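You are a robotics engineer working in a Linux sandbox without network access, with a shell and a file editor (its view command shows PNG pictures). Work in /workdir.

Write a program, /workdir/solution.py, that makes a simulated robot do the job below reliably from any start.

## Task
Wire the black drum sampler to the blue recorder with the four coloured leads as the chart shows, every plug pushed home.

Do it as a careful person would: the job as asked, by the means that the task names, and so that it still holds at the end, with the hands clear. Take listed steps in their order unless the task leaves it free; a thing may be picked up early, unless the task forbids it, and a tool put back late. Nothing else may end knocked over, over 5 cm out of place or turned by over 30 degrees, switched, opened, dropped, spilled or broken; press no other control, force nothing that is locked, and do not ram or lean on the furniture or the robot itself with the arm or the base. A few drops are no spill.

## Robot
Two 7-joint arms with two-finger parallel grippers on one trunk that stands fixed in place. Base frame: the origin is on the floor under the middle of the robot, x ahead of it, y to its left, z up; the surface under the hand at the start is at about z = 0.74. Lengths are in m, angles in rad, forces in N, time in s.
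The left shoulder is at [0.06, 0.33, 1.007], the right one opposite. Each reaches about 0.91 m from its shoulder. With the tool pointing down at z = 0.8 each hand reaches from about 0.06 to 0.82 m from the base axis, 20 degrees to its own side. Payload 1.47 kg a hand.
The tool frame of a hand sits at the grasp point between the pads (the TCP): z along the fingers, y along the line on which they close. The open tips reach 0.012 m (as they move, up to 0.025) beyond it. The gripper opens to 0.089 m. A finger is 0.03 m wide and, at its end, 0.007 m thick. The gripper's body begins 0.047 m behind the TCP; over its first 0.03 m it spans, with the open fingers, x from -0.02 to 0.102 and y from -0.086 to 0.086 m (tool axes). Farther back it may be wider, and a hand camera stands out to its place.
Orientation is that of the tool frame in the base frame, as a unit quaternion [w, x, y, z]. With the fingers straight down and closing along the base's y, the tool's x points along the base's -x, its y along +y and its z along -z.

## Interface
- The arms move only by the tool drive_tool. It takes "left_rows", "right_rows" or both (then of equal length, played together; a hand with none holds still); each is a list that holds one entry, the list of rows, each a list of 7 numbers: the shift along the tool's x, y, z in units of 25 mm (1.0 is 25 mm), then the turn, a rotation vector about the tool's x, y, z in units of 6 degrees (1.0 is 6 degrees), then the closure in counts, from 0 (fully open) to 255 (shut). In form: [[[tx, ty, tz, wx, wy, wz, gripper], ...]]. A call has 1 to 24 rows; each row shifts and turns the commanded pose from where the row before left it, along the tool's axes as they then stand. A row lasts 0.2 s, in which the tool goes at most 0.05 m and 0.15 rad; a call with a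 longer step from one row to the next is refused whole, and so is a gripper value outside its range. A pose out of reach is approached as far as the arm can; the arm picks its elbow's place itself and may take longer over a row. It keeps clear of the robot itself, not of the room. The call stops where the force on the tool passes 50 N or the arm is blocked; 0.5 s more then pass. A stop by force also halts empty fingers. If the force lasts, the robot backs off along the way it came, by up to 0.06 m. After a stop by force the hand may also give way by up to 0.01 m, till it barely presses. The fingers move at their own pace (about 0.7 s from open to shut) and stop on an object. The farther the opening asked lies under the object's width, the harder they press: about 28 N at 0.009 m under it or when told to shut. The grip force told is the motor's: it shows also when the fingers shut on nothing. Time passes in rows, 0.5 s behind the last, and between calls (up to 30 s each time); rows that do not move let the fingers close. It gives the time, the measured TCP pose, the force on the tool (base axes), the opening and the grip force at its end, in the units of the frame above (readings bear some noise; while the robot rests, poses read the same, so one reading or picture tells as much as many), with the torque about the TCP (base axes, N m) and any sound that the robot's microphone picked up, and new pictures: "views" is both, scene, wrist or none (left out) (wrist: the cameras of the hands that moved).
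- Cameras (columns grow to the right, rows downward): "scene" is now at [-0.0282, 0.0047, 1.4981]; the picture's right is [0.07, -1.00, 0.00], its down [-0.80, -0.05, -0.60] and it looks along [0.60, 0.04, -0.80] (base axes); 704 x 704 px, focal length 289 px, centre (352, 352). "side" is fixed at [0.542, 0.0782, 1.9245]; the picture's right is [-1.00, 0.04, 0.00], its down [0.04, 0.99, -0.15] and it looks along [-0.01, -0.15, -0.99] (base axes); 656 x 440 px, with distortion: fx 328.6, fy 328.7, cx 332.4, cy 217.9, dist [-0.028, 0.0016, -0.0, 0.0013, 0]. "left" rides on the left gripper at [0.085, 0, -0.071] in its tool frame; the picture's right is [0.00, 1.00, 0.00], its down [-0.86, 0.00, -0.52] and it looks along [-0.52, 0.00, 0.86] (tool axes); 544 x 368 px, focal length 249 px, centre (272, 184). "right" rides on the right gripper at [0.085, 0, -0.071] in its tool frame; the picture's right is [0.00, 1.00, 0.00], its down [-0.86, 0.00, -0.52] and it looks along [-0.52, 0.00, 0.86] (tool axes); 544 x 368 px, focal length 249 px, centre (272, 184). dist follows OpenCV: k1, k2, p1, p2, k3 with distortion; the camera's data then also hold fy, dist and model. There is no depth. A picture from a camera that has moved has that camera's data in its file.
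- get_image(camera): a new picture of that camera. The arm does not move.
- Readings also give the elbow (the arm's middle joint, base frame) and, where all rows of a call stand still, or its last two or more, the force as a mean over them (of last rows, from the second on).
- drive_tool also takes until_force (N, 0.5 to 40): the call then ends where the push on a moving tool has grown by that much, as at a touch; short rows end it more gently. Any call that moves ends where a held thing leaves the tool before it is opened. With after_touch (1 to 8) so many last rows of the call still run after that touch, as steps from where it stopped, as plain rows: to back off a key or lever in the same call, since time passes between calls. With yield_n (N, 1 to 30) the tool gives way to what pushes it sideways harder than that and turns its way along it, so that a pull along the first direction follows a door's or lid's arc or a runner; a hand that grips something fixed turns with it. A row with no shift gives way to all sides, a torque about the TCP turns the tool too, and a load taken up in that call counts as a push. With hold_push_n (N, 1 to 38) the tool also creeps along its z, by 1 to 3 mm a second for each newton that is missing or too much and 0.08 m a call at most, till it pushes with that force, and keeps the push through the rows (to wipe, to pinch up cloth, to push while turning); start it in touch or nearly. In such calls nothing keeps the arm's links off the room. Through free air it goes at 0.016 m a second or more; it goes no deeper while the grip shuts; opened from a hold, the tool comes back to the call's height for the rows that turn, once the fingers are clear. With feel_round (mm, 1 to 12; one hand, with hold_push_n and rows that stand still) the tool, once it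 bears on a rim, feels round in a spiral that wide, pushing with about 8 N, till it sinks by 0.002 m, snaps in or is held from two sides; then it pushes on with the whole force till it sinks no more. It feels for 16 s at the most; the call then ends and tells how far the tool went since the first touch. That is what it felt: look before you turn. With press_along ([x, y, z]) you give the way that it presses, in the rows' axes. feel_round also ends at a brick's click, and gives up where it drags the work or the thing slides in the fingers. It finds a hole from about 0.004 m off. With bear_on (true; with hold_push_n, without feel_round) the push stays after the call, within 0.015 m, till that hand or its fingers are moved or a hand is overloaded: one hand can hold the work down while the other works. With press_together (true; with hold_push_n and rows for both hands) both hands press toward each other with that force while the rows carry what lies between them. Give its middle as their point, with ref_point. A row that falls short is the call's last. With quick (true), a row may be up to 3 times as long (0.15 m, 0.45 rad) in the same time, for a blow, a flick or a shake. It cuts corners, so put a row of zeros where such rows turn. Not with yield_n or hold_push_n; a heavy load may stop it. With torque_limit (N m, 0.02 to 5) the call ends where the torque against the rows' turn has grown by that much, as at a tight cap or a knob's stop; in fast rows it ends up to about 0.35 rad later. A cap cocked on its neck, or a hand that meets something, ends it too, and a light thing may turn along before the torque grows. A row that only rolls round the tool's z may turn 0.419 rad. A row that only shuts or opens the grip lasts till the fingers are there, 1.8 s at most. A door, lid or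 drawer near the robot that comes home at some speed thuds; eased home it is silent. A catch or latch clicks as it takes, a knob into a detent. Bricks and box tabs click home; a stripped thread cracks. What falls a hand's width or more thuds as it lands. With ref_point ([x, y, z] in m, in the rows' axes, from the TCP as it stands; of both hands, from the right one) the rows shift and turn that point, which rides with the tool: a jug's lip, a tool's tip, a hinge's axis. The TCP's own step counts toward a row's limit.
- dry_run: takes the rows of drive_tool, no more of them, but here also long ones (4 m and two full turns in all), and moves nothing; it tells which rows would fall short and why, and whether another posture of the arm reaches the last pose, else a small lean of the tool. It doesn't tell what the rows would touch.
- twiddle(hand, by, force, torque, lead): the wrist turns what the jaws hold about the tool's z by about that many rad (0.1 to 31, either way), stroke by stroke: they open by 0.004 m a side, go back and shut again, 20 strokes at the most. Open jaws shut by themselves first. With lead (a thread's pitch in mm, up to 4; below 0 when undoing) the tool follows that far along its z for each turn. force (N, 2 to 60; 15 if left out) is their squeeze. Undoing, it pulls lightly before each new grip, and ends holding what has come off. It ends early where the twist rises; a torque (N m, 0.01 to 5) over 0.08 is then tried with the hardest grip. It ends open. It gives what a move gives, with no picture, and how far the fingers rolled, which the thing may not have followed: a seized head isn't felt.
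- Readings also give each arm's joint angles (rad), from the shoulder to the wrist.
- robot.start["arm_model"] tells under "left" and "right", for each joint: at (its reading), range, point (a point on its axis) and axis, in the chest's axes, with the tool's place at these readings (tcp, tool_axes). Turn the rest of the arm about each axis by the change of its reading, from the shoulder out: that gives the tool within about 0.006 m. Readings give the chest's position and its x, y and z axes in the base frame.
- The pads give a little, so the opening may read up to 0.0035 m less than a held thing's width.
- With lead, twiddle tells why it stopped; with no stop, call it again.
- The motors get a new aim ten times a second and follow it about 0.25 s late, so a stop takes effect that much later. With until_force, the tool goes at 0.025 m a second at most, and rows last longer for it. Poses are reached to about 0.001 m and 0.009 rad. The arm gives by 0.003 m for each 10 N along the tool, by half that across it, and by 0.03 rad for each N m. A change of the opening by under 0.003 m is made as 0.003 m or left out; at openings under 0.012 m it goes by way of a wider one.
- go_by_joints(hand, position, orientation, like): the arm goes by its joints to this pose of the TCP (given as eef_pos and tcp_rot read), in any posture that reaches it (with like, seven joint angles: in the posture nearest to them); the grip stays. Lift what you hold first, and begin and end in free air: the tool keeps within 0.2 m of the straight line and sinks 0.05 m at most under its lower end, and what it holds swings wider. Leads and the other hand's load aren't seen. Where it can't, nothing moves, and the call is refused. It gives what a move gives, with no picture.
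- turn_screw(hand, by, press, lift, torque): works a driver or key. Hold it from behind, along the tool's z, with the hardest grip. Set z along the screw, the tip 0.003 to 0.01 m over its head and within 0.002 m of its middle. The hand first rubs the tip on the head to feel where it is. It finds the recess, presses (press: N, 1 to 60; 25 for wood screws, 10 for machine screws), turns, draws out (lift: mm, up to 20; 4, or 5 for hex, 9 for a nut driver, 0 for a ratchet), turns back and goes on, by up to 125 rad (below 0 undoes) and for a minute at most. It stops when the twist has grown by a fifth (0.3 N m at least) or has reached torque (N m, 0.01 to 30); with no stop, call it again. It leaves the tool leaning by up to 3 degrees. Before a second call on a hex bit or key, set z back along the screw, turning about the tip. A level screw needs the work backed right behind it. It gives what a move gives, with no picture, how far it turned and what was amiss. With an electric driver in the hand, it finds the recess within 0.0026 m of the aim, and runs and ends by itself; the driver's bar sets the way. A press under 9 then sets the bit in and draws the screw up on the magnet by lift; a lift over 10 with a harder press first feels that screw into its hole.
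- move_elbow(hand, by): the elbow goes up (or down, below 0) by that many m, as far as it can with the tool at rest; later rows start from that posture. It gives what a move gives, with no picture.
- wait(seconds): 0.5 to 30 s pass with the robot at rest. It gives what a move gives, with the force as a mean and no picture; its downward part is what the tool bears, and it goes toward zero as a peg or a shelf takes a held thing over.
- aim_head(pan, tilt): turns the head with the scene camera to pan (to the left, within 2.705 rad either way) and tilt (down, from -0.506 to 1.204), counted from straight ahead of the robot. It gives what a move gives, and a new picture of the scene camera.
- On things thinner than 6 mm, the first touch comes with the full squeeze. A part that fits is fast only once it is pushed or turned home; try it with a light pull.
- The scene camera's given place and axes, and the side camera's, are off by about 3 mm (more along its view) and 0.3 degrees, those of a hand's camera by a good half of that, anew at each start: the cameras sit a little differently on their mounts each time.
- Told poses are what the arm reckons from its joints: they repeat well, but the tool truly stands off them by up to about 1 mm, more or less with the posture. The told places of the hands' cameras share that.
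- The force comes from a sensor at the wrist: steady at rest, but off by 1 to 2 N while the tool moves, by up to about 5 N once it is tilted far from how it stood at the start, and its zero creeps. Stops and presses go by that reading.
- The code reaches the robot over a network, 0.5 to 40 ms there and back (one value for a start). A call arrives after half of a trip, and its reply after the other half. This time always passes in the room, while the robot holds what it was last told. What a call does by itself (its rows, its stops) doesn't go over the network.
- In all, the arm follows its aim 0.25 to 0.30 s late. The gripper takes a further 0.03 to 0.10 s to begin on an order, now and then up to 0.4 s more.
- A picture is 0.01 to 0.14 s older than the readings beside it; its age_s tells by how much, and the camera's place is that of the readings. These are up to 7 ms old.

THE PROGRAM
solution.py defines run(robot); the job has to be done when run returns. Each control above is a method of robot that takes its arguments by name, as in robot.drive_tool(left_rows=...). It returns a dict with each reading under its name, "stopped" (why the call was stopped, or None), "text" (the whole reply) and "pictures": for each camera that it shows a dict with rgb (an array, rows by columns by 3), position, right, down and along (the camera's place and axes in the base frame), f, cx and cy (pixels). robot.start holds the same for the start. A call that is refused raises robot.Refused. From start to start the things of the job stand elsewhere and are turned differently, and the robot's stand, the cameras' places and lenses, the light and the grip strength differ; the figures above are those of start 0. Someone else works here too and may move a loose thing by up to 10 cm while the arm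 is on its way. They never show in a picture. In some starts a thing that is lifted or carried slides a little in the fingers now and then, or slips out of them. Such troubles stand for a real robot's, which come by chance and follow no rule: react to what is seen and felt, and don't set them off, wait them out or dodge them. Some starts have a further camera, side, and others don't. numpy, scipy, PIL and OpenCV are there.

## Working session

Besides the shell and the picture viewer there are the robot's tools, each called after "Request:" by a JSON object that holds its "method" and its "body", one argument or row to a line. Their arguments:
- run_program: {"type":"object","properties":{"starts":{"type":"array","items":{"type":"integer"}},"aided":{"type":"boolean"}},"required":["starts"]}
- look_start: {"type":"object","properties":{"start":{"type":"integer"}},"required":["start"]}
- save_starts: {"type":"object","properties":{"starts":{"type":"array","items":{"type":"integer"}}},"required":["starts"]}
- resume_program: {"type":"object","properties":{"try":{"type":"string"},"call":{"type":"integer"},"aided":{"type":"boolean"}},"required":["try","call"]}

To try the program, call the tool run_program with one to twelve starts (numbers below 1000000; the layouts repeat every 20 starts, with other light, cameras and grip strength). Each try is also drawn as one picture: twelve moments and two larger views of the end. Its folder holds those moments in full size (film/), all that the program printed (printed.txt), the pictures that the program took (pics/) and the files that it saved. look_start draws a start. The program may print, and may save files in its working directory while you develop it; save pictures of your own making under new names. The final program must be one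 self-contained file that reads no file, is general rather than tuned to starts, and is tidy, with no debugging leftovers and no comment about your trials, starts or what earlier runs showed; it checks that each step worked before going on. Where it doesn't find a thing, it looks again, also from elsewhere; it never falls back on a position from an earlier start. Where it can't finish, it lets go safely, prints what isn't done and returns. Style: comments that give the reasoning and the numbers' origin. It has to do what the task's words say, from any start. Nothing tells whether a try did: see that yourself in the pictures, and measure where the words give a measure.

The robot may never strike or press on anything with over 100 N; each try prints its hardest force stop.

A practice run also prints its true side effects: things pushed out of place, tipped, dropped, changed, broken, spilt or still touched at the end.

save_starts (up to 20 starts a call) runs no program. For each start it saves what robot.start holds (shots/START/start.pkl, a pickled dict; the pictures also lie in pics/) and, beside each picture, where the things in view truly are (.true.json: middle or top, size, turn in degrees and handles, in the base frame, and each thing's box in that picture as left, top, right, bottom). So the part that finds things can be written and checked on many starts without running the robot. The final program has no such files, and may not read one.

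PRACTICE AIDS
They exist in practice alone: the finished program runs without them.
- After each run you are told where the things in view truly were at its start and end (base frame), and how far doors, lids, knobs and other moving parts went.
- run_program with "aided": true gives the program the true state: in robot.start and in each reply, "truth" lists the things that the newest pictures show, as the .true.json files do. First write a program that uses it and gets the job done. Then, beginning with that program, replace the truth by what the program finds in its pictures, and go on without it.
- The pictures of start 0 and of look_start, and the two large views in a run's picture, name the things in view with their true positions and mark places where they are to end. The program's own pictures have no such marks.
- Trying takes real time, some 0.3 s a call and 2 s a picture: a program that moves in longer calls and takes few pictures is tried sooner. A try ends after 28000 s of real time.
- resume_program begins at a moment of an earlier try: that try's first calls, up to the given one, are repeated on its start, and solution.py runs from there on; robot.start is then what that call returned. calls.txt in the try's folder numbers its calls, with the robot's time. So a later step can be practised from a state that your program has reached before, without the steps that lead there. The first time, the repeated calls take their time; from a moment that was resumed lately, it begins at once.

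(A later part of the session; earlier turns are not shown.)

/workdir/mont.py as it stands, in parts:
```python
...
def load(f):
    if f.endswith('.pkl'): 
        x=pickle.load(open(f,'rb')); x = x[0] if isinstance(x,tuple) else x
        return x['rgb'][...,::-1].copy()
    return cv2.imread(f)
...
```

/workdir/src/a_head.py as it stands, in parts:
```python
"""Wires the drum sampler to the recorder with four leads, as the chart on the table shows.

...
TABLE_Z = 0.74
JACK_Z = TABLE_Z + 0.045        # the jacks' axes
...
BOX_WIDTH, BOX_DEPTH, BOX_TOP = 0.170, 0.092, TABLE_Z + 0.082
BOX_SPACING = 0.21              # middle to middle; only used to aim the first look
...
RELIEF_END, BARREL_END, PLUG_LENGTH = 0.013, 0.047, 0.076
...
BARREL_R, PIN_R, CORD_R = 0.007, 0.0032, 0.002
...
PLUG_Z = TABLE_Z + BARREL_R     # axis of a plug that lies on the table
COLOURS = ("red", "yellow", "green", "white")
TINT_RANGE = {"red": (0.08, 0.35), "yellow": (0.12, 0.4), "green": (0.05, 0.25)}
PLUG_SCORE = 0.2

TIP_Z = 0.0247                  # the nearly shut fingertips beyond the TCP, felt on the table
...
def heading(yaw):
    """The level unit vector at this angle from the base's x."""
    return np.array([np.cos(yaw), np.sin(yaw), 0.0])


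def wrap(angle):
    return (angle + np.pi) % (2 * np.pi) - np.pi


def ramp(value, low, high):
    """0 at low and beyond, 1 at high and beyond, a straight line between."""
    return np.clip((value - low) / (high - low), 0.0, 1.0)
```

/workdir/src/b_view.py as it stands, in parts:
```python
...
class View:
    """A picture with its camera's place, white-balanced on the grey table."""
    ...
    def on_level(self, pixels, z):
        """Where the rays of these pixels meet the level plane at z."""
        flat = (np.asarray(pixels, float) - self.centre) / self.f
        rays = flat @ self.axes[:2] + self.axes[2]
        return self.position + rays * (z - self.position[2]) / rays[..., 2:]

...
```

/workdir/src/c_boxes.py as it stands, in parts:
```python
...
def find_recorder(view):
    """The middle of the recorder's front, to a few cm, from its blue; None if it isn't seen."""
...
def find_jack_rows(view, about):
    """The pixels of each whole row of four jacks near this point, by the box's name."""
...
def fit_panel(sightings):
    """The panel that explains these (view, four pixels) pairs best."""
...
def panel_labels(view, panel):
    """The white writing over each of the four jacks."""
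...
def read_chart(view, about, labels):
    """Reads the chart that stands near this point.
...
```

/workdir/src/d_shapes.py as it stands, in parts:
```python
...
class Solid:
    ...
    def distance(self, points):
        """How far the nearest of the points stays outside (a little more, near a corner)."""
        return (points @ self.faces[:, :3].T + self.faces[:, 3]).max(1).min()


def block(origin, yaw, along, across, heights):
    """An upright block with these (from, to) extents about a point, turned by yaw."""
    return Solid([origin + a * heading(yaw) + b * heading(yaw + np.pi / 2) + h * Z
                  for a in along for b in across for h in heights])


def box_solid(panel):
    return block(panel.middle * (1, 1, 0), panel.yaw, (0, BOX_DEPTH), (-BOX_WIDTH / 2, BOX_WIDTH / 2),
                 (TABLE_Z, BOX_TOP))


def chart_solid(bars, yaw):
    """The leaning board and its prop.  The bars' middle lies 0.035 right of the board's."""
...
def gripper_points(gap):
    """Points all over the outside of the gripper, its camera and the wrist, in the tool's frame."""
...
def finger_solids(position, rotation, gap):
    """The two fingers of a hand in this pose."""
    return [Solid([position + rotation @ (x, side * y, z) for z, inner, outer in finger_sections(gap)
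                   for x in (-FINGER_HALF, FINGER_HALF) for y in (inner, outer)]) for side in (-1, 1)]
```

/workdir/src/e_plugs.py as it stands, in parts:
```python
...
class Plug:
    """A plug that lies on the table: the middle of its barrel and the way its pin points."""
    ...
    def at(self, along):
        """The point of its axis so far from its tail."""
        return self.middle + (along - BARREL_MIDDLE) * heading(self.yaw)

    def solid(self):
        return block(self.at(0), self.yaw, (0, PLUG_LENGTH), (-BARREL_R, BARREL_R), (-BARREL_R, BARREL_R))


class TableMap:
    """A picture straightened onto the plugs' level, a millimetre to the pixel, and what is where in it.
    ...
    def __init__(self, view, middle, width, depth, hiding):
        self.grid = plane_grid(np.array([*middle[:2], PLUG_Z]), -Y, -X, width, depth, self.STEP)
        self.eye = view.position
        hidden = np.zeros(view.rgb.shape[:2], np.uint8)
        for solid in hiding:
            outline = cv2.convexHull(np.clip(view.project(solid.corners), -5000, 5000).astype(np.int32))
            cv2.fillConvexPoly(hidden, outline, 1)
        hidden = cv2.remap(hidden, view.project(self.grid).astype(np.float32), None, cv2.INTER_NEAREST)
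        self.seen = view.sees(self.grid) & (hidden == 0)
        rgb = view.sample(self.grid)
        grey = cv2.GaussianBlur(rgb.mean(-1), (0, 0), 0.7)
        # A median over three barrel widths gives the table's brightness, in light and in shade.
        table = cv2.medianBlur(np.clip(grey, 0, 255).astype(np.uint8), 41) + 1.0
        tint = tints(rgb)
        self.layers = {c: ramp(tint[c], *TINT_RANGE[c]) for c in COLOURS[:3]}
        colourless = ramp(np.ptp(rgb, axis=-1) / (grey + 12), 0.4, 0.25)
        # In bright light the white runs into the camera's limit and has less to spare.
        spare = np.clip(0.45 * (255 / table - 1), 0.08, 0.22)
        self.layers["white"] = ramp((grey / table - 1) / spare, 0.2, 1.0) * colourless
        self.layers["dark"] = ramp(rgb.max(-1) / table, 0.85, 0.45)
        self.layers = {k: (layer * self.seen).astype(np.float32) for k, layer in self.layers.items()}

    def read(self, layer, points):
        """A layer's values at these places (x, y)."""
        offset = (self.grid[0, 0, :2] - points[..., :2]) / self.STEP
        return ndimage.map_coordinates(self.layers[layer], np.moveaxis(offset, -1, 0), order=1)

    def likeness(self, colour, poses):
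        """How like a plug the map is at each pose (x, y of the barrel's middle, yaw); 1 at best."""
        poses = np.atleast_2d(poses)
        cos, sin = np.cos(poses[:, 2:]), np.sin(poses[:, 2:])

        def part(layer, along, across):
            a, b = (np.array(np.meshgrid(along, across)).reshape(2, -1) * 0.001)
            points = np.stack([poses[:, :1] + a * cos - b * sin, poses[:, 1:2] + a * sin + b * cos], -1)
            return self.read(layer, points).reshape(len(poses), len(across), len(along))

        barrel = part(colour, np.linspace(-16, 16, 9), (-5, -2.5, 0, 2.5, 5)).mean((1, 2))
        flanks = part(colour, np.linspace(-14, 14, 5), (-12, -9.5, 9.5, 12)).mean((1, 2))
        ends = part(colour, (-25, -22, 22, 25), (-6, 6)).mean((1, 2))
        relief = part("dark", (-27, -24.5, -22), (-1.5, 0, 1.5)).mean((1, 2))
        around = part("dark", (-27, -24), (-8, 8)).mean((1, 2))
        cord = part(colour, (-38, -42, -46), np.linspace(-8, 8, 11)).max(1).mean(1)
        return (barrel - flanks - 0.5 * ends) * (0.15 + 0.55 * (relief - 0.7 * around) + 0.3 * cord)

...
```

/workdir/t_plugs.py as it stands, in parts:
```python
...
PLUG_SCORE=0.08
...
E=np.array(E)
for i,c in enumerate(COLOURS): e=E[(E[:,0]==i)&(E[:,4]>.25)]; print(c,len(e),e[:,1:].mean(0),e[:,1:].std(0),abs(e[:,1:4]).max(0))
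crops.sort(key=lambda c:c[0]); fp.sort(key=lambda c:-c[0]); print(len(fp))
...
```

View /workdir/tmp/m.png

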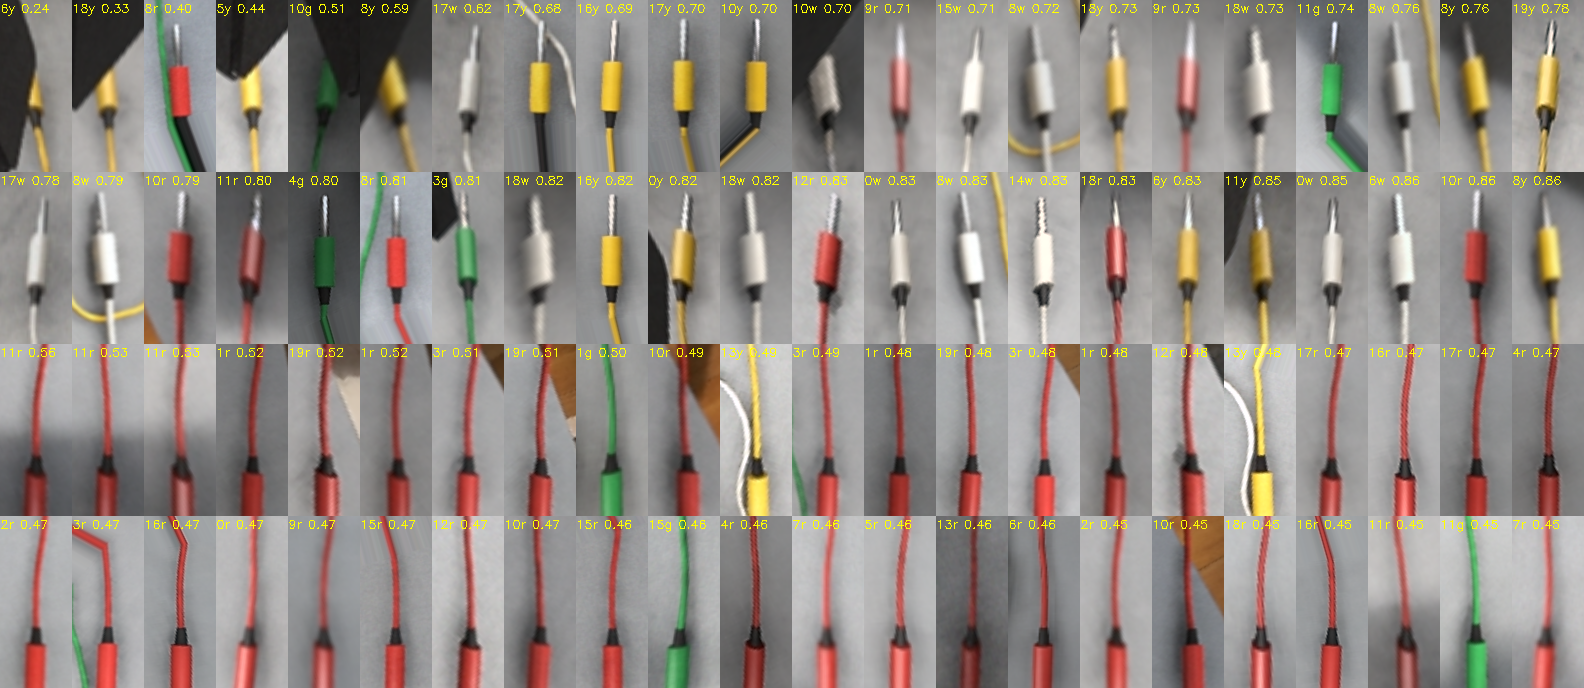

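```bash
cd /workdir && python3 - <<'E'
s=open('/workdir/src/e_plugs.py').read()
a=s.index('    def likeness'); 
s=s[:a]+'''    def patch(self, layer, poses, along, across):
        """A layer at these mm along and across a plug, for each pose (x, y, yaw): [pose, across, along]."""
        x, y, yaw = np.atleast_2d(poses).T[:, :, None, None]
        a, b = np.array(np.meshgrid(along, across)) * 0.001
        points = [x + a * np.cos(yaw) - b * np.sin(yaw), y + a * np.sin(yaw) + b * np.cos(yaw)]
        return self.read(layer, np.stack(points, -1))

    def likeness(self, colour, poses):
        """How like a plug the map is with the barrel's middle at each pose; 1 at best."""
        def mean(layer, along, across):
            return self.patch(layer, poses, along, across).mean((1, 2))

        barrel = (mean(colour, np.linspace(-16, 16, 9), (-5, -4, 0, 4, 5))
                  - mean(colour, np.linspace(-14, 14, 5), (-12, -9.5, 9.5, 12))
                  - 0.5 * mean(colour, (-25, -22, 22, 25), (-6, 6)))
        relief = mean("dark", (-27, -24.5, -22), (-1.5, 0, 1.5)) - 0.7 * mean("dark", (-27, -24), (-8, 8))
        cord = self.patch(colour, poses, (-38, -42, -46), np.linspace(-8, 8, 11)).max(1).mean(1)
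        return np.maximum(barrel - 0.2, 0) / 0.8 * (0.15 + 0.55 * relief + 0.3 * cord)

    def centred(self, colour, pose):
        """The pose moved onto the middle line of barrel and relief, and between the barrel's ends."""
        across, along = np.arange(-10, 10.1, 0.5), np.arange(-27, 27.1, 1.0)
        for _ in range(3):
            body = self.patch(colour, pose, along, across)[0]
            relief = self.patch("dark", pose, along, across)[0] * (np.abs(across) < 6)[:, None]
            mass = np.where(along < -21, relief ** 2, body * (np.abs(along) < 15)) + 1e-6
            slope, side = np.polyfit(along, across @ mass / mass.sum(0), 1, w=np.sqrt(mass.sum(0)))
            # Beside the pin and the relief the colour ends sharply; glare only pales the middle.
            edges = body[(np.abs(across) > 3.7) & (np.abs(across) < 6)].mean(0)
            edges = ramp(edges / (np.median(edges[np.abs(along) < 12]) + 1e-6), 0.3, 0.7) + 1e-6
            shift = along @ edges / edges.sum() * heading(pose[2]) + side * heading(pose[2] + np.pi / 2)
            pose = pose + (*shift[:2] * 0.001, slope)
        return pose

    def plugs(self, colour):
        """The plugs of this colour, the clearest first."""
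        # A 9 mm mean keeps a barrel and loses a cord.
        thick = cv2.blur(cv2.blur(self.layers[colour], (9, 9)), (5, 5))
        alone = thick - cv2.blur(self.layers[colour], (33, 33))
        peaks = (alone == ndimage.maximum_filter(alone, 13)) & (alone > 0.25)
        found = []
        for seed in self.grid[peaks][np.argsort(-alone[peaks])[:40]]:
            trials = np.array([[*(seed + shift * heading(yaw))[:2], yaw]
                               for yaw in np.arange(0, 2 * np.pi, np.pi / 18) for shift in np.arange(-4, 5) * 0.003])
            scores = self.likeness(colour, trials)
            if scores.max() > 0.6 * PLUG_SCORE:
                pose = self.centred(colour, trials[scores.argmax()])
                score = max(self.likeness(colour, pose)[0], scores.max())
                if score > PLUG_SCORE:
                    found.append(Plug(colour, np.array([*pose[:2], PLUG_Z]), pose[2], score))
        return distinct(found)


def distinct(plugs):
    """Of plugs that share a barrel or a relief only the clearest; the clearest first."""
    kept = []
    for plug in sorted(plugs, key=lambda p: -p.score):
        if all(np.linalg.norm(plug.at(along) - other.at(along)) > 0.011
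               for other in kept for along in (RELIEF_END / 2, BARREL_MIDDLE)):
            kept.append(plug)
    return kept


'''
open('/workdir/src/e_plugs.py','w').write(s)
E
sed -i 's/E\[:,4\]>.25/E[:,4]>.55/' t_plugs.py; python3 t_plugs.py
```

```text
0 0.4s g0.98 g0.99 r0.99 r0.98 w0.92 w0.95 y0.94 y0.89
1 0.4s g0.98 g0.99 r0.98 r0.90 w0.93 w0.96 y0.95 y0.95
2 0.5s g0.99 g1.00 r1.00 r0.99 w0.99 w0.96 y0.95 y0.99
3 0.5s g1.00 g1.00 r1.00 r0.99 w0.94 w0.96 y0.99 y1.00
4 0.6s g0.97 g1.00 r1.00 r1.00 w0.97 w0.98 y1.00 y1.00
5 0.3s g1.00 g1.00 r0.93 r0.97 w0.99 w0.98 y0.99 y0.99
6 0.6s g0.96 g0.99 r0.98 r0.98 w0.91 w0.92 y0.99 y1.00
7 0.4s g1.00 g0.98 r0.96 r0.95 w1.00 w0.98 y0.99 y0.99
8 0.5s g1.00 g1.00 r0.99 r1.00 w0.78 w0.74 y0.82 y0.72
9 0.3s g1.00 g1.00 r0.95 r0.98 w0.95 w0.95 y0.93 y0.99
10 0.3s g0.99 g1.00 r0.93 r0.86 w0.85 w0.84 y0.94 y0.92
11 0.4s g0.94 g0.94 r0.97 r0.89 w0.95 w0.92 y0.97 y0.93
12 0.4s g1.00 g0.99 r0.93 r0.86 w0.94 w0.99 y0.94 y0.91
13 0.4s g1.00 g1.00 r1.00 r1.00 w0.97 w0.99 y0.99 y0.98
14 0.3s g0.89 g0.88 r0.99 r0.96 w0.89 w0.93 y1.00 y0.99
15 0.3s g0.97 g0.87 r1.00 r1.00 w0.96 w0.95 y0.98 y0.98
16 0.3s g1.00 g1.00 r1.00 r1.00 w0.95 w0.96 y0.96 y0.96
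17 0.3s g0.99 g1.00 r1.00 r0.99 w0.97 w0.92 y0.93 y0.92
18 0.4s g1.00 g1.00 r0.94 r0.94 w0.72 w0.74 y0.99 y0.93
19 0.4s g1.00 g1.00 r0.98 r0.92 w0.90 w0.96 y0.94 y0.96
red 79 [ 0.91  -0.272  0.314  0.935] [1.328 1.605 1.019 0.073] [4.122 3.689 2.628]
yellow 62 [-0.913  0.77   0.203  0.913] [1.815 1.766 1.076 0.105] [4.583 4.209 5.649]
green 71 [ 0.655 -0.408 -0.271  0.968] [1.413 1.508 0.911 0.06 ] [4.541 3.272 3.756]
white 76 [ 1.638  0.214 -0.701  0.894] [2.438 2.034 2.2   0.097] [8.343 4.57  5.024]
261
```

View /workdir/tmp/m.png

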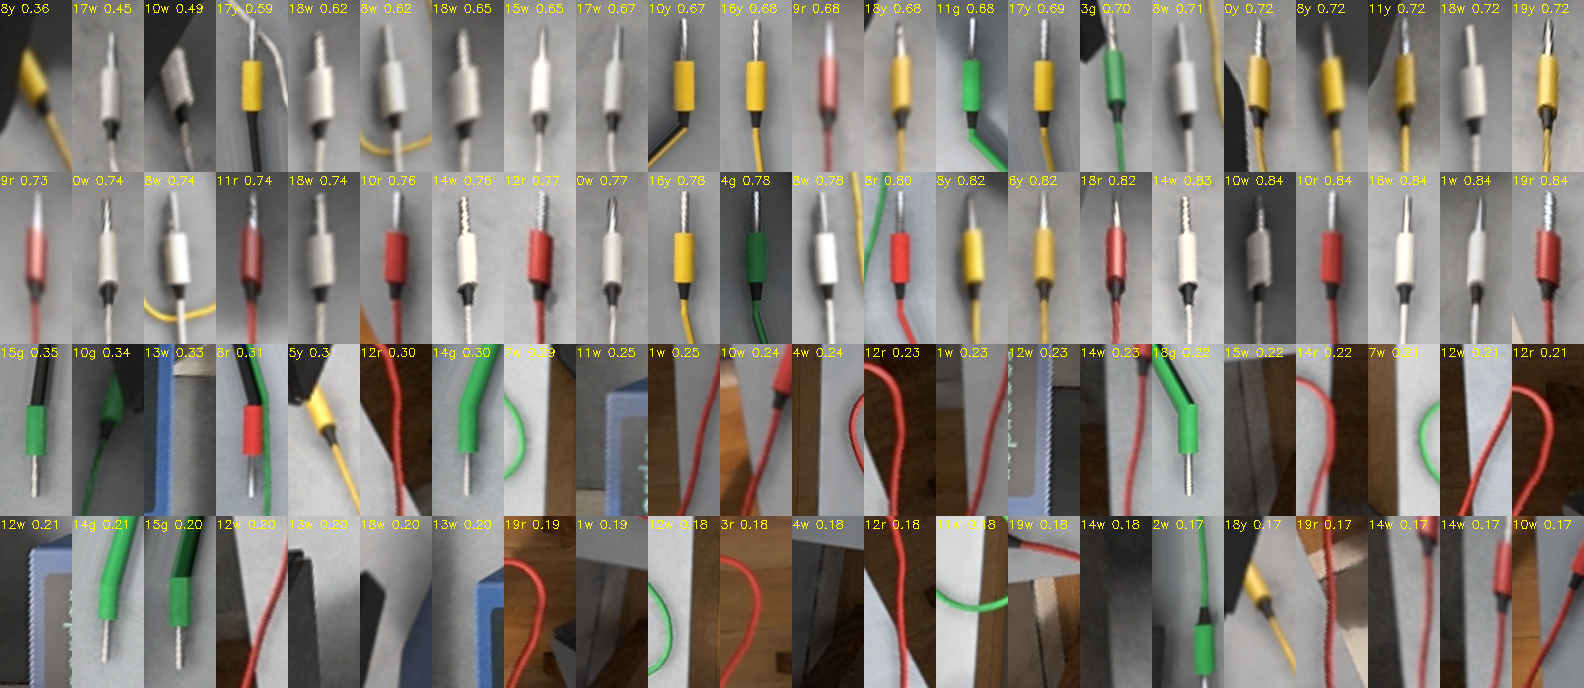

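```bash
cd /workdir && python3 - <<'E'
import pickle, numpy as np
s=pickle.load(open('shots/0/start.pkl','rb'))
print(s.keys())
m=s['arm_model']['left']
print(m)
E
cat runs/004_start0/printed.txt | cut -c1-220 | head -70; tail -5 runs/004_start0/calls.txt | cut -c1-200
```

```text
dict_keys(['stopped', 'text', 'time_s', 'left_eef_pos', 'left_tcp_rot', 'left_ft_force', 'left_wrist_torque', 'left_finger_gap', 'left_gripper_force', 'left_joint angles', 'left_elbow', 'right_eef_pos', 'right_tcp_rot', 'right_ft_force', 'right_wrist_torque', 'right_finger_gap', 'right_gripper_force', 'right_joint angles', 'right_elbow', 'chest position', 'chest axes', 'head pan, tilt', 'pictures', 'arm_model'])
{'at': [0.69935, -0.20996, -0.23195, 2.06996, -0.04939, 1.27636, -2.65412], 'range': [[-3.05433, 3.05433], [-2.02458, 2.05949], [-3.05433, 3.05433], [-0.05236, 3.15905], [-3.05433, 3.05433], [-1.65806, 3.10669], [-3.05433, 3.05433]], 'point': [[0.06, 0.33, 0.0], [0.06, 0.33, 0.0], [0.0133, 0.3693, 0.2866], [0.0593, 0.3464, 0.2972], [0.3706, 0.186, 0.272], [0.3706, 0.186, 0.272], [0.4378, 0.1504, 0.175]], 'axis': [[0.0, 0.0, -1.0], [0.6437, 0.7653, 0.0], [0.1595, -0.1342, -0.978], [0.4544, 0.8895, -0.0479], [-0.8459, 0.4477, 0.29], [0.4676, 0.8839, -0.0007], [0.0002, 0.0007, 1.0]], 'slides': [False, False, False, False, False, False, False], 'tcp': [0.4378, 0.1503, 0.0252], 'tool_axes': [[-1.0, -0.0009, 0.0002], [-0.0009, 1.0, -0.0007], [-0.0002, -0.0007, -1.0]]}
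above [0.5959, 0.2849, 0.8079] [0.0, -0.173, 0.985, 0.001] [-0.3, 0.2, -0.2] [-0.03, -0.05, 0.0] 0.0327 0.1 None []
low [0.5963, 0.2852, 0.7761] [0.002, -0.173, 0.985, -0.002] [0.1, -0.1, -0.2] [-0.01, 0.0, 0.0] 0.0327 0.0 None []
stopped stopped in row 13 (left hand): the force on the tool changed by as much as was asked; the commanded pose now lies on the row's line, as far along as the tool got
touch [0.5949, 0.2862, 0.7647] [0.002, -0.173, 0.985, -0.001] [-0.1, 0.1, 0.3] [-0.01, -0.01, 0.0] 0.0327 0.0 stopped in row 13 (left hand): the force on the tool changed by as much as was asked; the commanded pose now l
up [0.595, 0.2863, 0.7667] [-0.002, -0.173, 0.985, -0.001] [-0.2, 0.3, 0.1] [-0.04, -0.02, 0.0] 0.0327 0.0 None []
shut [0.5948, 0.2863, 0.7669] [0.001, -0.173, 0.985, -0.002] [-0.4, 0.8, 0.5] [-0.11, 0.02, -0.01] 0.0141 28.2 None []
shut [0.5948, 0.2863, 0.7669] [0.001, -0.173, 0.985, -0.002] [-0.2, 0.8, 0.5] [-0.11, 0.02, -0.01] 0.0141 28.0 None []
   truth [([0.604, 0.289, 0.747], -70.0, 91), ([0.624, 0.237, 0.747], -70.0, 90)]
lift [0.5948, 0.2858, 0.8065] [0.0, -0.173, 0.985, 0.003] [-0.7, -0.1, -0.2] [0.01, -0.09, 0.0] 0.0141 28.0 None []
   truth [([0.604, 0.289, 0.787], -70.0, 91), ([0.624, 0.236, 0.747], -69.0, 90)]
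carry [0.521, 0.2097, 0.8307] [-0.001, -0.005, 1.0, -0.001] [-0.1, 0.4, -0.3] [-0.06, -0.04, 0.0] 0.0141 28.0 None []
pre [0.5344, 0.0859, 0.8074] [-0.001, 0.0, 1.0, 0.003] [0.3, 0.4, 0.0] [-0.07, 0.0, -0.01] 0.0141 27.9 None []
   truth [([0.544, 0.086, 0.787], -90.0, 90), ([0.556, 0.215, 0.747], -58.0, 90)]
r [0.5002, -0.1504, 0.9202] [0.132, -0.43, 0.891, 0.062] [-0.9, 0.1, -0.4] [-0.01, -0.15, -0.04] 0.0889 0.1 None []
r [0.5295, -0.0793, 0.8598] [0.224, -0.422, 0.872, 0.108] [-1.2, 0.4, -0.9] [0.02, -0.19, -0.09] 0.0889 0.1 None []
pre [0.5401, 0.0866, 0.807] [-0.002, -0.004, 1.0, -0.002] [-0.1, 0.0, -0.3] [0.0, -0.03, -0.01] 0.0141 28.1 None []
0 [0.5425, 0.0869, 0.8069] [-0.002, -0.004, 1.0, -0.002] [0.0, 0.3, -0.2] [-0.04, -0.01, -0.01] 0.0141 28.1 None []
1 [0.5442, 0.0858, 0.8062] [-0.003, -0.003, 1.0, -0.002] [-1.2, -0.9, -1.0] [-0.04, 0.01, -0.06] 0.0141 27.7 None []
2 [0.5447, 0.0857, 0.8057] [-0.002, -0.001, 1.0, -0.002] [-4.1, -1.4, -1.6] [-0.05, 0.04, -0.08] 0.0141 27.7 None []
3 [0.5472, 0.0855, 0.8049] [-0.003, -0.001, 1.0, -0.002] [-2.2, -1.7, -3.2] [-0.1, 0.05, -0.11] 0.0141 27.5 None []
   truth [([0.557, 0.085, 0.785], -90.0, 90), ([0.555, 0.214, 0.747], -57.0, 90)]
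4 [0.5484, 0.0857, 0.8048] [-0.003, 0.0, 1.0, -0.002] [-2.2, -2.3, -3.1] [-0.1, 0.07, -0.13] 0.0141 27.8 None []
5 [0.5512, 0.0859, 0.8047] [-0.002, 0.0, 1.0, -0.002] [-1.7, -2.4, -3.2] [-0.14, 0.14, -0.12] 0.0141 28.0 None []
6 [0.5528, 0.0856, 0.8047] [-0.003, 0.001, 1.0, -0.002] [-2.0, -2.7, -3.4] [-0.08, 0.17, -0.15] 0.0141 28.2 None []
7 [0.5549, 0.0857, 0.8047] [-0.003, 0.001, 1.0, -0.002] [-2.9, -2.6, -3.2] [-0.08, 0.16, -0.14] 0.0141 28.1 None []
   truth [([0.565, 0.085, 0.785], -90.0, 90), ([0.555, 0.214, 0.747], -57.0, 90)]
8 [0.5568, 0.0856, 0.8047] [-0.003, 0.001, 1.0, -0.002] [-3.1, -2.7, -3.1] [-0.06, 0.14, -0.13] 0.0141 28.1 None []
9 [0.5588, 0.0856, 0.8048] [-0.003, 0.001, 1.0, -0.002] [-3.0, -2.3, -2.9] [-0.1, 0.14, -0.12] 0.0141 27.9 None []
10 [0.5603, 0.0856, 0.8046] [-0.003, 0.0, 1.0, -0.002] [-3.6, -2.3, -2.5] [-0.07, 0.16, -0.11] 0.0141 28.1 None []
11 [0.5615, 0.0856, 0.8048] [-0.003, 0.0, 1.0, -0.002] [-5.4, -1.8, -1.4] [-0.07, 0.14, -0.1] 0.0141 28.2 None []
   truth [([0.571, 0.085, 0.785], -90.0, 90), ([0.555, 0.213, 0.747], -57.0, 90)]
12 [0.5624, 0.0856, 0.8048] [-0.003, 0.0, 1.0, -0.001] [-7.2, -1.5, -0.8] [-0.05, 0.15, -0.08] 0.0141 27.6 None []
13 [0.5639, 0.0855, 0.8049] [-0.004, 0.0, 1.0, -0.001] [-9.0, -1.1, 0.0] [-0.04, 0.16, -0.06] 0.0141 27.9 None []
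14 [0.566, 0.0854, 0.8049] [-0.004, 0.0, 1.0, -0.001] [-8.9, -1.2, -0.3] [-0.02, 0.18, -0.06] 0.0141 27.9 None []
15 [0.5675, 0.0856, 0.805] [-0.004, 0.0, 1.0, -0.001] [-8.9, -0.7, -0.3] [-0.08, 0.2, -0.06] 0.0141 27.8 None []
   truth [([0.577, 0.085, 0.785], -90.0, 90), ([0.555, 0.213, 0.747], -55.0, 90)]
16 [0.5703, 0.0855, 0.8047] [-0.004, 0.0, 1.0, -0.001] [-8.8, -1.2, -0.2] [-0.06, 0.17, -0.06] 0.0141 28.2 None []
17 [0.5719, 0.0855, 0.8049] [-0.004, 0.0, 1.0, -0.001] [-9.0, -1.2, 0.3] [-0.03, 0.17, -0.06] 0.0141 28.1 None ['heard: snap']
18 [0.5733, 0.0853, 0.8048] [-0.004, -0.001, 1.0, -0.001] [-11.6, -0.6, 1.3] [-0.05, 0.11, -0.03] 0.0141 28.1 None []
19 [0.5734, 0.0853, 0.8048] [-0.004, -0.001, 1.0, -0.001] [-14.5, 0.1, 2.6] [-0.03, 0.08, 0.0] 0.0141 27.4 None []
   truth [([0.583, 0.085, 0.785], -90.0, 90), ([0.555, 0.213, 0.747], -53.0, 90)]
20 [0.5734, 0.0853, 0.8048] [-0.005, -0.001, 1.0, 0.0] [-18.9, 1.0, 4.4] [-0.01, 0.04, 0.03] 0.0141 28.7 None []
21 [0.5735, 0.0852, 0.8048] [-0.008, -0.001, 1.0, 0.001] [-23.1, 2.8, 6.4] [0.04, 0.12, 0.04] 0.0141 28.1 None []
time_s: 45.5
left_eef_pos: [0.5735, 0.0852, 0.8048]
left_tcp_rot: [-0.008, -0.001, 1.0, 0.001]
left_ft_force: [-23.1, 2.8, 6.4]
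left_wrist_torque: [0.04, 0.12, 0.04]
left_finger_gap: 0.0141
left_gripper_force: 28.1
left_joint angles: [0.593, 0.545, -0.171, 1.789, 0.126, 0.833, -2.78]
left_elbow: [0.2279, 0.2281, 1.231]
right_eef_pos: [0.5291, -0.0798, 0.86]
right_tcp_rot: [0.225, -0.422, 0.871, 0.109]
right_ft_force: [-1.3, 0.6, -0.6]
right_wrist_torque: [-0.03, -0.19, -0.09]
right_finger_gap: 0.0889
right_gripper_force: 0.0
right_joint angles: [2.199, -0.857, -1.766, 2.264, -1.258, 0.522, -2.8]
right_elbow: [0.236, -0.4838, 1.1912]
left joints allow a turn about the tool's z of: [0.873, -6.283]
chest position: [-0.0005, 0.0001, 1.0068]
chest axes: [[1.0, 0.0, 0.0007], [0.0, 1.0, 0.0], [-0.0007, 0.0, 1.0]]
head pan, tilt: [0.065, 0.927]
   truth [([0.583, 0.085, 0.785], -90.0, 90), ([0.555, 0.213, 0.747], -53.0, 90)]
53 43.6 s get_image
54 44.5 s drive_tool
55 45.5 s drive_tool
56 45.5 s get_image
57 45.5 s get_image
```

```bash
cd /workdir && sed -i 's/^PLUG_SCORE = 0.2/PLUG_SCORE = 0.42/' src/a_head.py && cat > src/f_hand.py <<'E'
# ---------------------------------------------------------------------------------------------
# A hand

class Trouble(Exception):
    """A step did not go as planned.  The hand lets go, and the plug is looked for anew."""


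def tool_rotation(yaw, pitch=0.0, roll=0.0):
    """Fingers down, the camera behind them as seen along yaw; pitch leans their tips forward."""
    return Rotation.from_euler("ZXY", [yaw, roll, -pitch]).as_matrix() @ np.diag([-1.0, 1.0, -1.0])


def steps_between(start, end, shift, turn):
    """Evenly spaced poses (position, rotation) after start, up to end, no farther apart than given."""
    change = Rotation.from_matrix(start[1].T @ end[1]).as_rotvec()
    count = int(max(np.linalg.norm(end[0] - start[0]) / shift, np.linalg.norm(change) / turn)) + 1
    return [(start[0] + (end[0] - start[0]) * part, start[1] @ Rotation.from_rotvec(change * part).as_matrix())
            for part in np.arange(1, count + 1) / count]


def steps_along(path, shift, turn):
    return [pose for start, end in zip(path, path[1:]) for pose in steps_between(start, end, shift, turn)]


def shifted(pose, shift):
    return pose[0] + shift, pose[1]


def clearance(path, gap, solids):
    """The least room between the gripper and the solids on a path of poses."""
    shape = gripper_points(gap)
    points = np.concatenate([position + shape @ rotation.T
                             for position, rotation in path[:1] + steps_along(path, 0.015, 0.15)])
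    return min(solid.distance(points) for solid in solids)


class Hand:
    """One arm with its gripper and camera, and its newest readings."""

    def __init__(self, robot, name):
        self.robot, self.name = robot, name
        self.side = 1 if name == "left" else -1
        self.shoulder = np.array([0.06, self.side * 0.33, 1.007])
        self.rest = np.array([0.34, self.side * 0.60, 1.08]), tool_rotation(self.side * 1.3)
        self.resting = False
        self.closure = 0
        self.note(robot.start)

    def note(self, reply):
        w, x, y, z = reply[self.name + "_tcp_rot"]
        self.pose = np.array(reply[self.name + "_eef_pos"]), Rotation.from_quat([x, y, z, w]).as_matrix()
        self.gap = reply[self.name + "_finger_gap"]
        self.force = np.array(reply[self.name + "_ft_force"])
        self.stopped = reply["stopped"]

    def rows(self, path, shift, turn):
        poses = [self.pose] + steps_along([self.pose] + path, shift, turn)
        return [[*(a[1].T @ (b[0] - a[0]) / 0.025).tolist(),
                 *(Rotation.from_matrix(a[1].T @ b[1]).as_rotvec(degrees=True) / 6).tolist(), self.closure]
                for a, b in zip(poses, poses[1:])]

    def drive(self, rows, **options):
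        """Plays rows till they end or are stopped; tells whether a snap was heard."""
        snapped = self.resting = False
        for first in range(0, len(rows), 24):
            reply = self.robot.drive_tool(**{self.name + "_rows": [rows[first:first + 24]]}, views="none", **options)
            self.note(reply)
            snapped |= "snap" in reply["text"]
            if self.stopped:
                break
        return snapped

    def move(self, *path, step=0.04, **options):
        """Goes through free air along the poses; anything that stops the hand is trouble."""
        self.drive(self.rows(list(path), step, 3 * step if step > 0.02 else 0.06), **options)
        if self.stopped or np.linalg.norm(self.pose[0] - path[-1][0]) > 0.015:
            raise Trouble(f"the {self.name} hand did not get where it should: {self.stopped or 'out of reach'}")

    def settle(self, pose):
        """Takes out what is left between the reading and a pose that the hand has just gone to."""
        for _ in range(3):
            turn = Rotation.from_matrix(self.pose[1].T @ pose[1]).magnitude()
            if np.linalg.norm(self.pose[0] - pose[0]) > 0.0006 or turn > 0.008:
                self.move(pose)

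    def feel(self, shift, force, step):
        """Goes straight on till the push has grown by this force; tells whether a snap was heard."""
        return self.drive(self.rows([shifted(self.pose, shift)], step, 1.0), until_force=force)

    def open_to(self, gap):
        self.closure = int(round(255 * (1 - gap / 0.089)))
        self.drive([[0, 0, 0, 0, 0, 0, self.closure]])

    def may_reach(self, pose):
        """A quick guess from the arm's model: the wrist's axis lies 0.247 behind the TCP and 0.076
        aside of the fingers' line, and the straight arm ends 0.648 from the shoulder."""
        away = pose[0] - self.shoulder
        along = away @ pose[1][:, 2]
        wrist = np.hypot(along - 0.247, np.sqrt(away @ away - along ** 2) - 0.076)
        # The last joint's limit leaves little turn toward the other arm, and much away from it.
        outward = self.side * wrap(np.arctan2(-pose[1][0, 1], pose[1][1, 1]) - np.arctan2(away[1], away[0]))
        return 0.2 < wrist < 0.635 and -0.6 < outward < 2.9

    def reaches(self, path):
        reply = self.robot.dry_run(**{self.name + "_rows": [self.rows(path, 1.0, 1.6)]})
        return "every row is in reach" in reply["text"]

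    def look(self):
        return View(self.robot.get_image(camera=self.name)["pictures"][self.name])

    def fingers(self):
        return finger_solids(*self.pose, self.gap)

    def go_to_rest(self):
        """Out to its own side, in the posture (elbow up) from which the last joint has most room."""
        if not self.resting:
            x, y, z, w = Rotation.from_matrix(self.rest[1]).as_quat().tolist()
            self.note(self.robot.go_by_joints(hand=self.name, position=self.rest[0].tolist(), orientation=[w, x, y, z],
                                              like=[-0.75, -0.26, 0, 1.93, 0, 1.47, -2.5]))
            self.resting = True


E
cat > src/g_job.py <<'E'
# ---------------------------------------------------------------------------------------------
# The job

GRIP_AT = 0.024       # from the tail; leaves 0.008 between the fingers and the panel at home
CARRY_Z = JACK_Z + 0.032
SAFE_Z = BOX_TOP + 0.085
HOVER = 0.085
LOOK_GAP = 0.034


def grip_pose(point, yaw, pitch):
    """The fingertips round this point, their lowest corner 1 mm over the table."""
    rotation = tool_rotation(yaw, pitch)
    tips = np.array([*point[:2], TABLE_Z + 0.001 + 0.014 * np.sin(abs(pitch))])
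    return tips - TIP_Z * rotation[:, 2], rotation


class Hold:
    """How a plug sits in the fingers: the tool's pitch against it, and its grip point in the tool's frame."""

    def __init__(self, pitch, pose, point):
        self.pitch = pitch
        self.point = pose[1].T @ (point - pose[0])

    def tool(self, point, yaw, roll=0.0):
        """The tool's pose that puts the plug's grip point there, the plug level along yaw."""
        rotation = tool_rotation(yaw, self.pitch, roll)
        return point - rotation @ self.point, rotation


class Job:
    def __init__(self, robot):
        self.robot = robot
        self.hands = [Hand(robot, "left"), Hand(robot, "right")]
        self.panels = {}      # by hand and box: each hand goes by what its own camera saw
        self.solids = []
        self.loose = []       # the plugs last seen on the table
        self.home = set()     # (colour, box)

    # -- moving about

    def use(self, hand):
        """Clears the table of the other hand."""
        for other in self.hands:
            if other is not hand:
                self.retire(other)

    def retire(self, hand):
        if not hand.resting:
            hand.move(shifted(hand.pose, max(1.0 - hand.pose[0][2], 0) * Z))
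            hand.go_to_rest()

    def route(self, hand, pose):
        """From where the hand is to a pose, over the boxes and in front of the chart."""
        def raised(p):
            return shifted(p, max(SAFE_Z - p[0][2], 0) * Z)

        start, end = raised(hand.pose), raised(pose)
        path = [start, end, pose]
        if self.solids and clearance([start, end], LOOK_GAP, self.solids) < 0.02:
            path[1:1] = [shifted(p, min(self.middle[0] - 0.05 - p[0][0], 0) * X) for p in (start, end)]
        return path

    def travel(self, hand, pose):
        self.use(hand)
        hand.move(*self.route(hand, pose))

    # -- the boxes and the chart

    def survey(self):
        for hand in self.hands:
            hand.go_to_rest()
        recorder = find_recorder(View(self.robot.aim_head(pan=0.0, tilt=0.85)["pictures"]["scene"]))
        self.middle = recorder + BOX_SPACING / 2 * Y
        labels = {}
        for hand in self.hands[::-1]:
            sightings = {"sampler": [], "recorder": []}
            for aside in (0.07, -0.07):
                self.travel(hand, (self.middle + (-0.09, hand.side * aside, 0.115), tool_rotation(0, 0.35)))
                view = hand.look()
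                for box, pixels in find_jack_rows(view, self.middle).items():
                    sightings[box].append((view, pixels))
            self.panels[hand] = {box: fit_panel(seen) for box, seen in sightings.items()}
            for box, panel in self.panels[hand].items():
                view = min((v for v, _ in sightings[box]), key=lambda v: abs(v.position[1] - panel.middle[1]))
                labels[box] = panel_labels(view, panel)
            self.middle = np.mean([panel.middle for panel in self.panels[hand].values()], axis=0)
        sampler = self.panels[hand]["sampler"]
        self.travel(hand, (sampler.middle + (-0.10, 0, 0.295), tool_rotation(0, 0.75)))
        self.wiring, bars = read_chart(hand.look(), sampler.middle + (0.215, 0, 0.12), labels)
        self.solids = [box_solid(panel) for panel in self.panels[hand].values()] + [chart_solid(bars, sampler.yaw)]

    def jack(self, hand, colour, box):
        """Where this lead's jack is on a box, and the box's yaw."""
        panel = self.panels[hand][box]
        return np.array([*panel.jack(self.wiring[colour][box])[:2], JACK_Z]), panel.yaw

    def plugged_solids(self, hand):
        return [block(*self.jack(hand, colour, box), (-BARREL_END - 0.005, 0), (-0.008, 0.008), (-0.008, 0.008))
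                for colour, box in self.home]

    # -- finding plugs

    def scan(self, hand):
        """Takes a picture, and brings what is known of the loose plugs up to date with it."""
        view = hand.look()
        table = TableMap(view, view.on_level(view.centre, PLUG_Z), 0.64, 0.64,
                         self.solids + self.plugged_solids(hand) + hand.fingers())
        seen = [plug for colour in COLOURS if len(self.open_boxes(colour)) for plug in table.plugs(colour)]
        kept = [plug for plug in self.loose if not table.shows(plug)
                and all(np.linalg.norm(plug.middle - new.middle) > 0.02 for new in seen)]
        self.loose = seen + kept
        return table, seen

    def open_boxes(self, colour):
        return [box for box in ("sampler", "recorder") if (colour, box) not in self.home]

    def search(self, hand, spot):
        """Looks down on this spot (from the boxes' middle)."""
        x, y = self.middle[:2] + spot
        yaw = np.arctan2(y - hand.shoulder[1], x - hand.shoulder[0])
        yaw = hand.side * max(hand.side * yaw, 0)
        for pitch, back in ((-0.15, 0.0), (0.15, 0.13)):
            pose = np.array([x, y, 0.98]) - (back + 0.0) * heading(yaw), tool_rotation(yaw, pitch)
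            if hand.may_reach(pose):
                self.travel(hand, pose)
                return self.scan(hand)

    def find(self, colour):
        """The loose plugs of a lead; looks round till it has them all."""
        def known():
            return sorted((p for p in self.loose if p.colour == colour), key=lambda p: -p.score)

        spots = [(hand, np.array([x, hand.side * y])) for hand in self.hands
                 for x, y in ((-0.14, 0.17), (-0.10, 0.36), (0.05, 0.33), (-0.16, 0.0))]
        hint = self.hints.get(colour, np.zeros(2))
        spots.sort(key=lambda s: (s[0].resting, np.linalg.norm(self.middle[:2] + s[1] - hint)))
        for hand, spot in spots:
            if len(known()) >= len(self.open_boxes(colour)):
                break
            self.search(hand, spot)
        return known()[:len(self.open_boxes(colour))]

    # -- planning

    def barrel_grips(self, hand, plug, pitches):
        """The ways to take a plug by its barrel: (pose, opening, pitch), the plainest first."""
        others = [p.solid() for p in self.loose if p is not plug] + self.plugged_solids(hand)
        for skew, pitch in sorted(itertools.product((0, 0.2, -0.2, 0.4, -0.4), pitches), key=lambda s: abs(s[0]) + s[1]):
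            pose = grip_pose(plug.at(GRIP_AT), plug.yaw + skew, pitch)
            gap = 0.026 + 0.03 * abs(skew)
            if (hand.may_reach(pose) and hand.may_reach(shifted(pose, HOVER * Z))
                    and clearance([pose], gap, self.solids) > 0.005 and clearance([pose], gap, others + self.solids) > 0):
                yield pose, gap, pitch

    def carry_path(self, hand, start, hold, colour, box, roll):
        """From a grip on the table to just before the jack: up, back, across in front of the boxes, down."""
        jack, yaw = self.jack(hand, colour, box)
        ready = jack - (PLUG_LENGTH - GRIP_AT + 0.010) * heading(yaw)
        lifted = shifted(start, (CARRY_Z - PLUG_Z) * Z)
        lane = self.middle[0] - 0.10
        back = shifted(lifted, min(lane - lifted[0][0], 0) * X)
        over = hold.tool(np.array([lane, ready[1], CARRY_Z]), yaw, roll)
        return [lifted, back, over, hold.tool(ready + 0.02 * Z, yaw, roll), hold.tool(ready, yaw, roll)]

    def direct_plans(self, plug, box):
        """The ways in which one hand may take the plug and push it home."""
        for hand in sorted(self.hands, key=lambda h: -h.side * (plug.middle[1] - self.middle[1])):
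            for pose, gap, pitch in self.barrel_grips(hand, plug, (0.0, 0.14, 0.28)):
                hold = Hold(pitch, pose, plug.at(GRIP_AT))
                for roll in (0.0, -0.25 * hand.side, -0.5 * hand.side):
                    path = self.carry_path(hand, pose, hold, plug.colour, box, roll)
                    path.append(shifted(path[-1], 0.05 * X))
                    if all(hand.may_reach(p) for p in path):
                        yield hand, pose, gap, pitch, roll, path
                        break

    # -- handling a plug

    def close_up(self, hand, plug, pose):
        """Looks at the plug from over the grip; returns it as it lies now."""
        self.travel(hand, shifted(pose, HOVER * Z))
        _, seen = self.scan(hand)
        near = [p for p in seen if p.colour == plug.colour and np.linalg.norm(p.middle - plug.middle) < 0.02
                and abs(wrap(p.yaw - plug.yaw)) < 0.25]
        if not near:
            self.loose = [p for p in self.loose if p is not plug]
            raise Trouble("the plug no longer lies where it was seen")
        return near[0]

    def pinch(self, hand, pose, gap):
        """Comes down round something, feels for the table and shuts the fingers just over it."""
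        hand.open_to(gap)
        hand.move(shifted(pose, HOVER * Z), shifted(pose, 0.02 * Z), step=0.02)
        hand.settle(shifted(pose, 0.02 * Z))
        hand.feel(-0.016 * Z, 3, 0.004)
        if not hand.stopped:
            hand.feel(-0.012 * Z, 2.5, 0.0008)
        felt = hand.pose[0][2] - pose[0][2] + 0.001
        log("felt table at", round(felt * 1000, 1), hand.force, bool(hand.stopped))
        if not hand.stopped or felt > 0.006:
            raise Trouble("the fingers did not come down on the table")
        level = TABLE_Z + felt
        hand.move(shifted(hand.pose, 0.001 * Z))
        hand.open_to(0.0)
        return level

    def put_in(self, plug, box, hand, pose, gap, pitch, roll):
        hand.open_to(LOOK_GAP)
        skew = wrap(np.arctan2(-pose[1][0, 1], pose[1][1, 1]) - plug.yaw)
        plug = self.close_up(hand, plug, pose)
        check_plug(plug)
        pose = grip_pose(plug.at(GRIP_AT), plug.yaw + skew, pitch)
        level = self.pinch(hand, pose, gap)
        self.hints[plug.colour] = plug.middle[:2]
        self.loose = [p for p in self.loose if p.colour != plug.colour]
        log("gap", hand.gap)
        if abs(hand.gap - 2 * BARREL_R) > 0.003:
            raise Trouble("the fingers did not shut on the barrel")
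        hold = Hold(pitch, hand.pose, np.array([*plug.at(GRIP_AT)[:2], level + BARREL_R]))
        hold.point[1] = 0
        record(hand, "gripped", hold, plug)
        path = self.carry_path(hand, hand.pose, hold, plug.colour, box, roll)
        hand.move(*path, step=0.02)
        hand.settle(path[-1])
        record(hand, "ready", hold, plug)
        if abs(hand.gap - 2 * BARREL_R) > 0.003:
            raise Trouble("the plug slipped out")
        jack, yaw = self.jack(hand, plug.colour, box)
        def depth():
            return (hand.pose[0] + hand.pose[1] @ hold.point - jack) @ heading(yaw) + PLUG_LENGTH - GRIP_AT
        snapped = hand.feel(0.022 * heading(yaw), 6, 0.002)
        log("first", round(depth() * 1000, 1), hand.force, bool(hand.stopped), snapped, (hand.pose[0] - path[-1][0]) * 1000)
        if hand.stopped and depth() < 0.008:
            record(hand, "missed", hold, plug)
            hand.move(path[-1])
            raise Trouble("the pin missed the jack")
        for _ in range(14):
            snapped |= hand.feel(0.003 * heading(yaw), 30, 0.0015)
            log("   ", round(depth() * 1000, 1), hand.force, bool(hand.stopped), snapped)
            if snapped or -hand.force[0] > 48:
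                break
        record(hand, "home", hold, plug)
        hand.move(shifted(hand.pose, -0.002 * heading(yaw)))
        hand.open_to(0.024)
        hand.move(shifted(hand.pose, -0.03 * hand.pose[1][:, 2]), step=0.02)
        if not snapped:
            raise Trouble("no snap")
        self.home.add((plug.colour, box))

    def next_plug(self, colour):
        plugs = self.find(colour)
        if not plugs:
            raise Trouble("no plug found")
        boxes = self.open_boxes(colour)
        if len(boxes) == 1:
            return plugs[0], boxes[0]
        on_left = np.mean([p.middle[1] for p in plugs]) > self.middle[1]
        plugs.sort(key=lambda p: p.middle[1])
        return (plugs[0], "recorder") if on_left else (plugs[-1], "sampler")

    def work_on(self, colour):
        plug, box = self.next_plug(colour)
        for hand, pose, gap, pitch, roll, path in itertools.islice(self.direct_plans(plug, box), 12):
            self.use(hand)
            if hand.reaches(self.route(hand, shifted(pose, HOVER * Z)) + [pose] + path):
                log(colour, box, hand.name, "at", plug.middle[:2] - self.middle[:2], round(plug.yaw, 2), "gap", gap, "pitch", pitch, "roll", roll)
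                return self.put_in(plug, box, hand, pose, gap, pitch, roll)
            log("dry run fails")
        log("NO PLAN", colour, plug.middle[:2] - self.middle[:2], round(plug.yaw, 2))
        return "skip"

    def run(self):
        self.hints = {}
        self.survey()
        for hand in self.hands:
            for spot in ((-0.10, 0.33), (0.05, 0.33)):
                self.search(hand, np.array([spot[0], hand.side * spot[1]]))
        order = sorted(COLOURS, key=lambda c: min([abs(p.middle[1] - self.middle[1]) for p in self.loose if p.colour == c] + [1]))
        for colour in order:
            for attempt in range(4):
                if not self.open_boxes(colour):
                    break
                try:
                    if self.work_on(colour) == "skip":
                        break
                except Trouble as trouble:
                    log("TROUBLE", colour, trouble)
                    for hand in self.hands:
                        if not hand.resting:
                            hand.open_to(0.026)
                            hand.move(shifted(hand.pose, 0.05 * Z))
        for hand in self.hands:
            self.retire(hand)


def run(robot):
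    Job(robot).run()
E
python3 - <<'E'
s=open('/workdir/src/e_plugs.py').read()
s=s.replace('''        self.layers = {k: (layer * self.seen)''','''        self.layers["seen"] = 1.0
        self.layers = {k: (layer * self.seen)''')
s=s.replace('''    def patch(self''','''    def shows(self, plug):
        """Whether the place of this plug is in plain view."""
        return self.read("seen", np.array([plug.at(s) for s in np.linspace(-0.02, BARREL_END + 0.01, 8)])).min() > 0.9

    def patch(self''')
open('/workdir/src/e_plugs.py','w').write(s)
E
cat > dev.py <<'E'


# ---- development hooks
import pickle as _pk
np.set_printoptions(precision=3, suppress=True, linewidth=200)
_S = {"truth": None, "t": 0, "n": 0, "rec": [], "calls": 0}
_LOG = open("log.txt", "w")
def log(*a):
    print("%6.1f #%d" % (_S["t"], _S["calls"]), *a, file=_LOG, flush=True)
def _true_plugs(colour):
    return [t for t in _S["truth"] or [] if t["name"] == colour + " plug"]
def check_plug(plug):
    T = _true_plugs(plug.colour)
    if T:
        t = min(T, key=lambda t: np.linalg.norm(t["centre"] - plug.at(0.038))); e = plug.at(0.038) - t["centre"]
        log("  seen-true along %.1f across %.1f z %.1f yaw %.1f tilt %d score %.2f" % (e @ heading(plug.yaw) * 1e3, np.cross(heading(plug.yaw), e)[2] * 1e3, e[2] * 1e3, np.degrees(wrap(plug.yaw - np.radians(t["yaw"] + 90))), t["tilt"], plug.score))
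def record(hand, what, hold, plug):
    r = hand.robot.get_image(camera=hand.name)
    T = _true_plugs(plug.colour); p = hand.pose[0] + hand.pose[1] @ hold.point + (0.038 - GRIP_AT) * np.cross(hand.pose[1][:, 1], Z)
    t = min(T, key=lambda t: np.linalg.norm(t["centre"] - p)) if T else None
    if t: log("  ", what, "true-model", ((t["centre"] - p) * 1000).round(1), "yaw", t["yaw"] + 90, "tilt", t["tilt"], "gap", hand.gap)
    _S["n"] += 1
    _pk.dump(dict(pic=r["pictures"][hand.name], what=what, pose=hand.pose, gap=hand.gap, colour=plug.colour, true=t, pitch=hold.pitch, point=hold.point), open("rec%02d_%s.pkl" % (_S["n"], what), "wb"))
class _Spy:
    def __init__(s, r): s._r = r; s.start = r.start; s.Refused = r.Refused
    def __getattr__(s, k):
        f = getattr(s._r, k)
        def call(**kw):
            r = f(**kw); _S["calls"] += 1
            if r.get("truth"): _S["truth"] = r["truth"]
            _S["t"] = r.get("time_s", _S["t"])
            for line in r["text"].split("\n"):
                if line.startswith("heard") or "out of reach" in line or "fall short" in line or "left the" in line: log("   >", k, line[:200])
            if r.get("stopped") and "as much as was asked" not in r["stopped"]: log("   > STOP", r["stopped"][:200])
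            return r
        return call
_run = run
def run(robot):
    _run(_Spy(robot)); log("END")
E
cat > build.sh <<'E'
#!/bin/bash
cd /workdir; cat src/*.py > solution.py; [ "$1" = final ] || cat dev.py >> solution.py; python3 -c "import ast;ast.parse(open('/workdir/solution.py').read())"
E
chmod +x build.sh; ./build.sh
```

```text
(no output)
```

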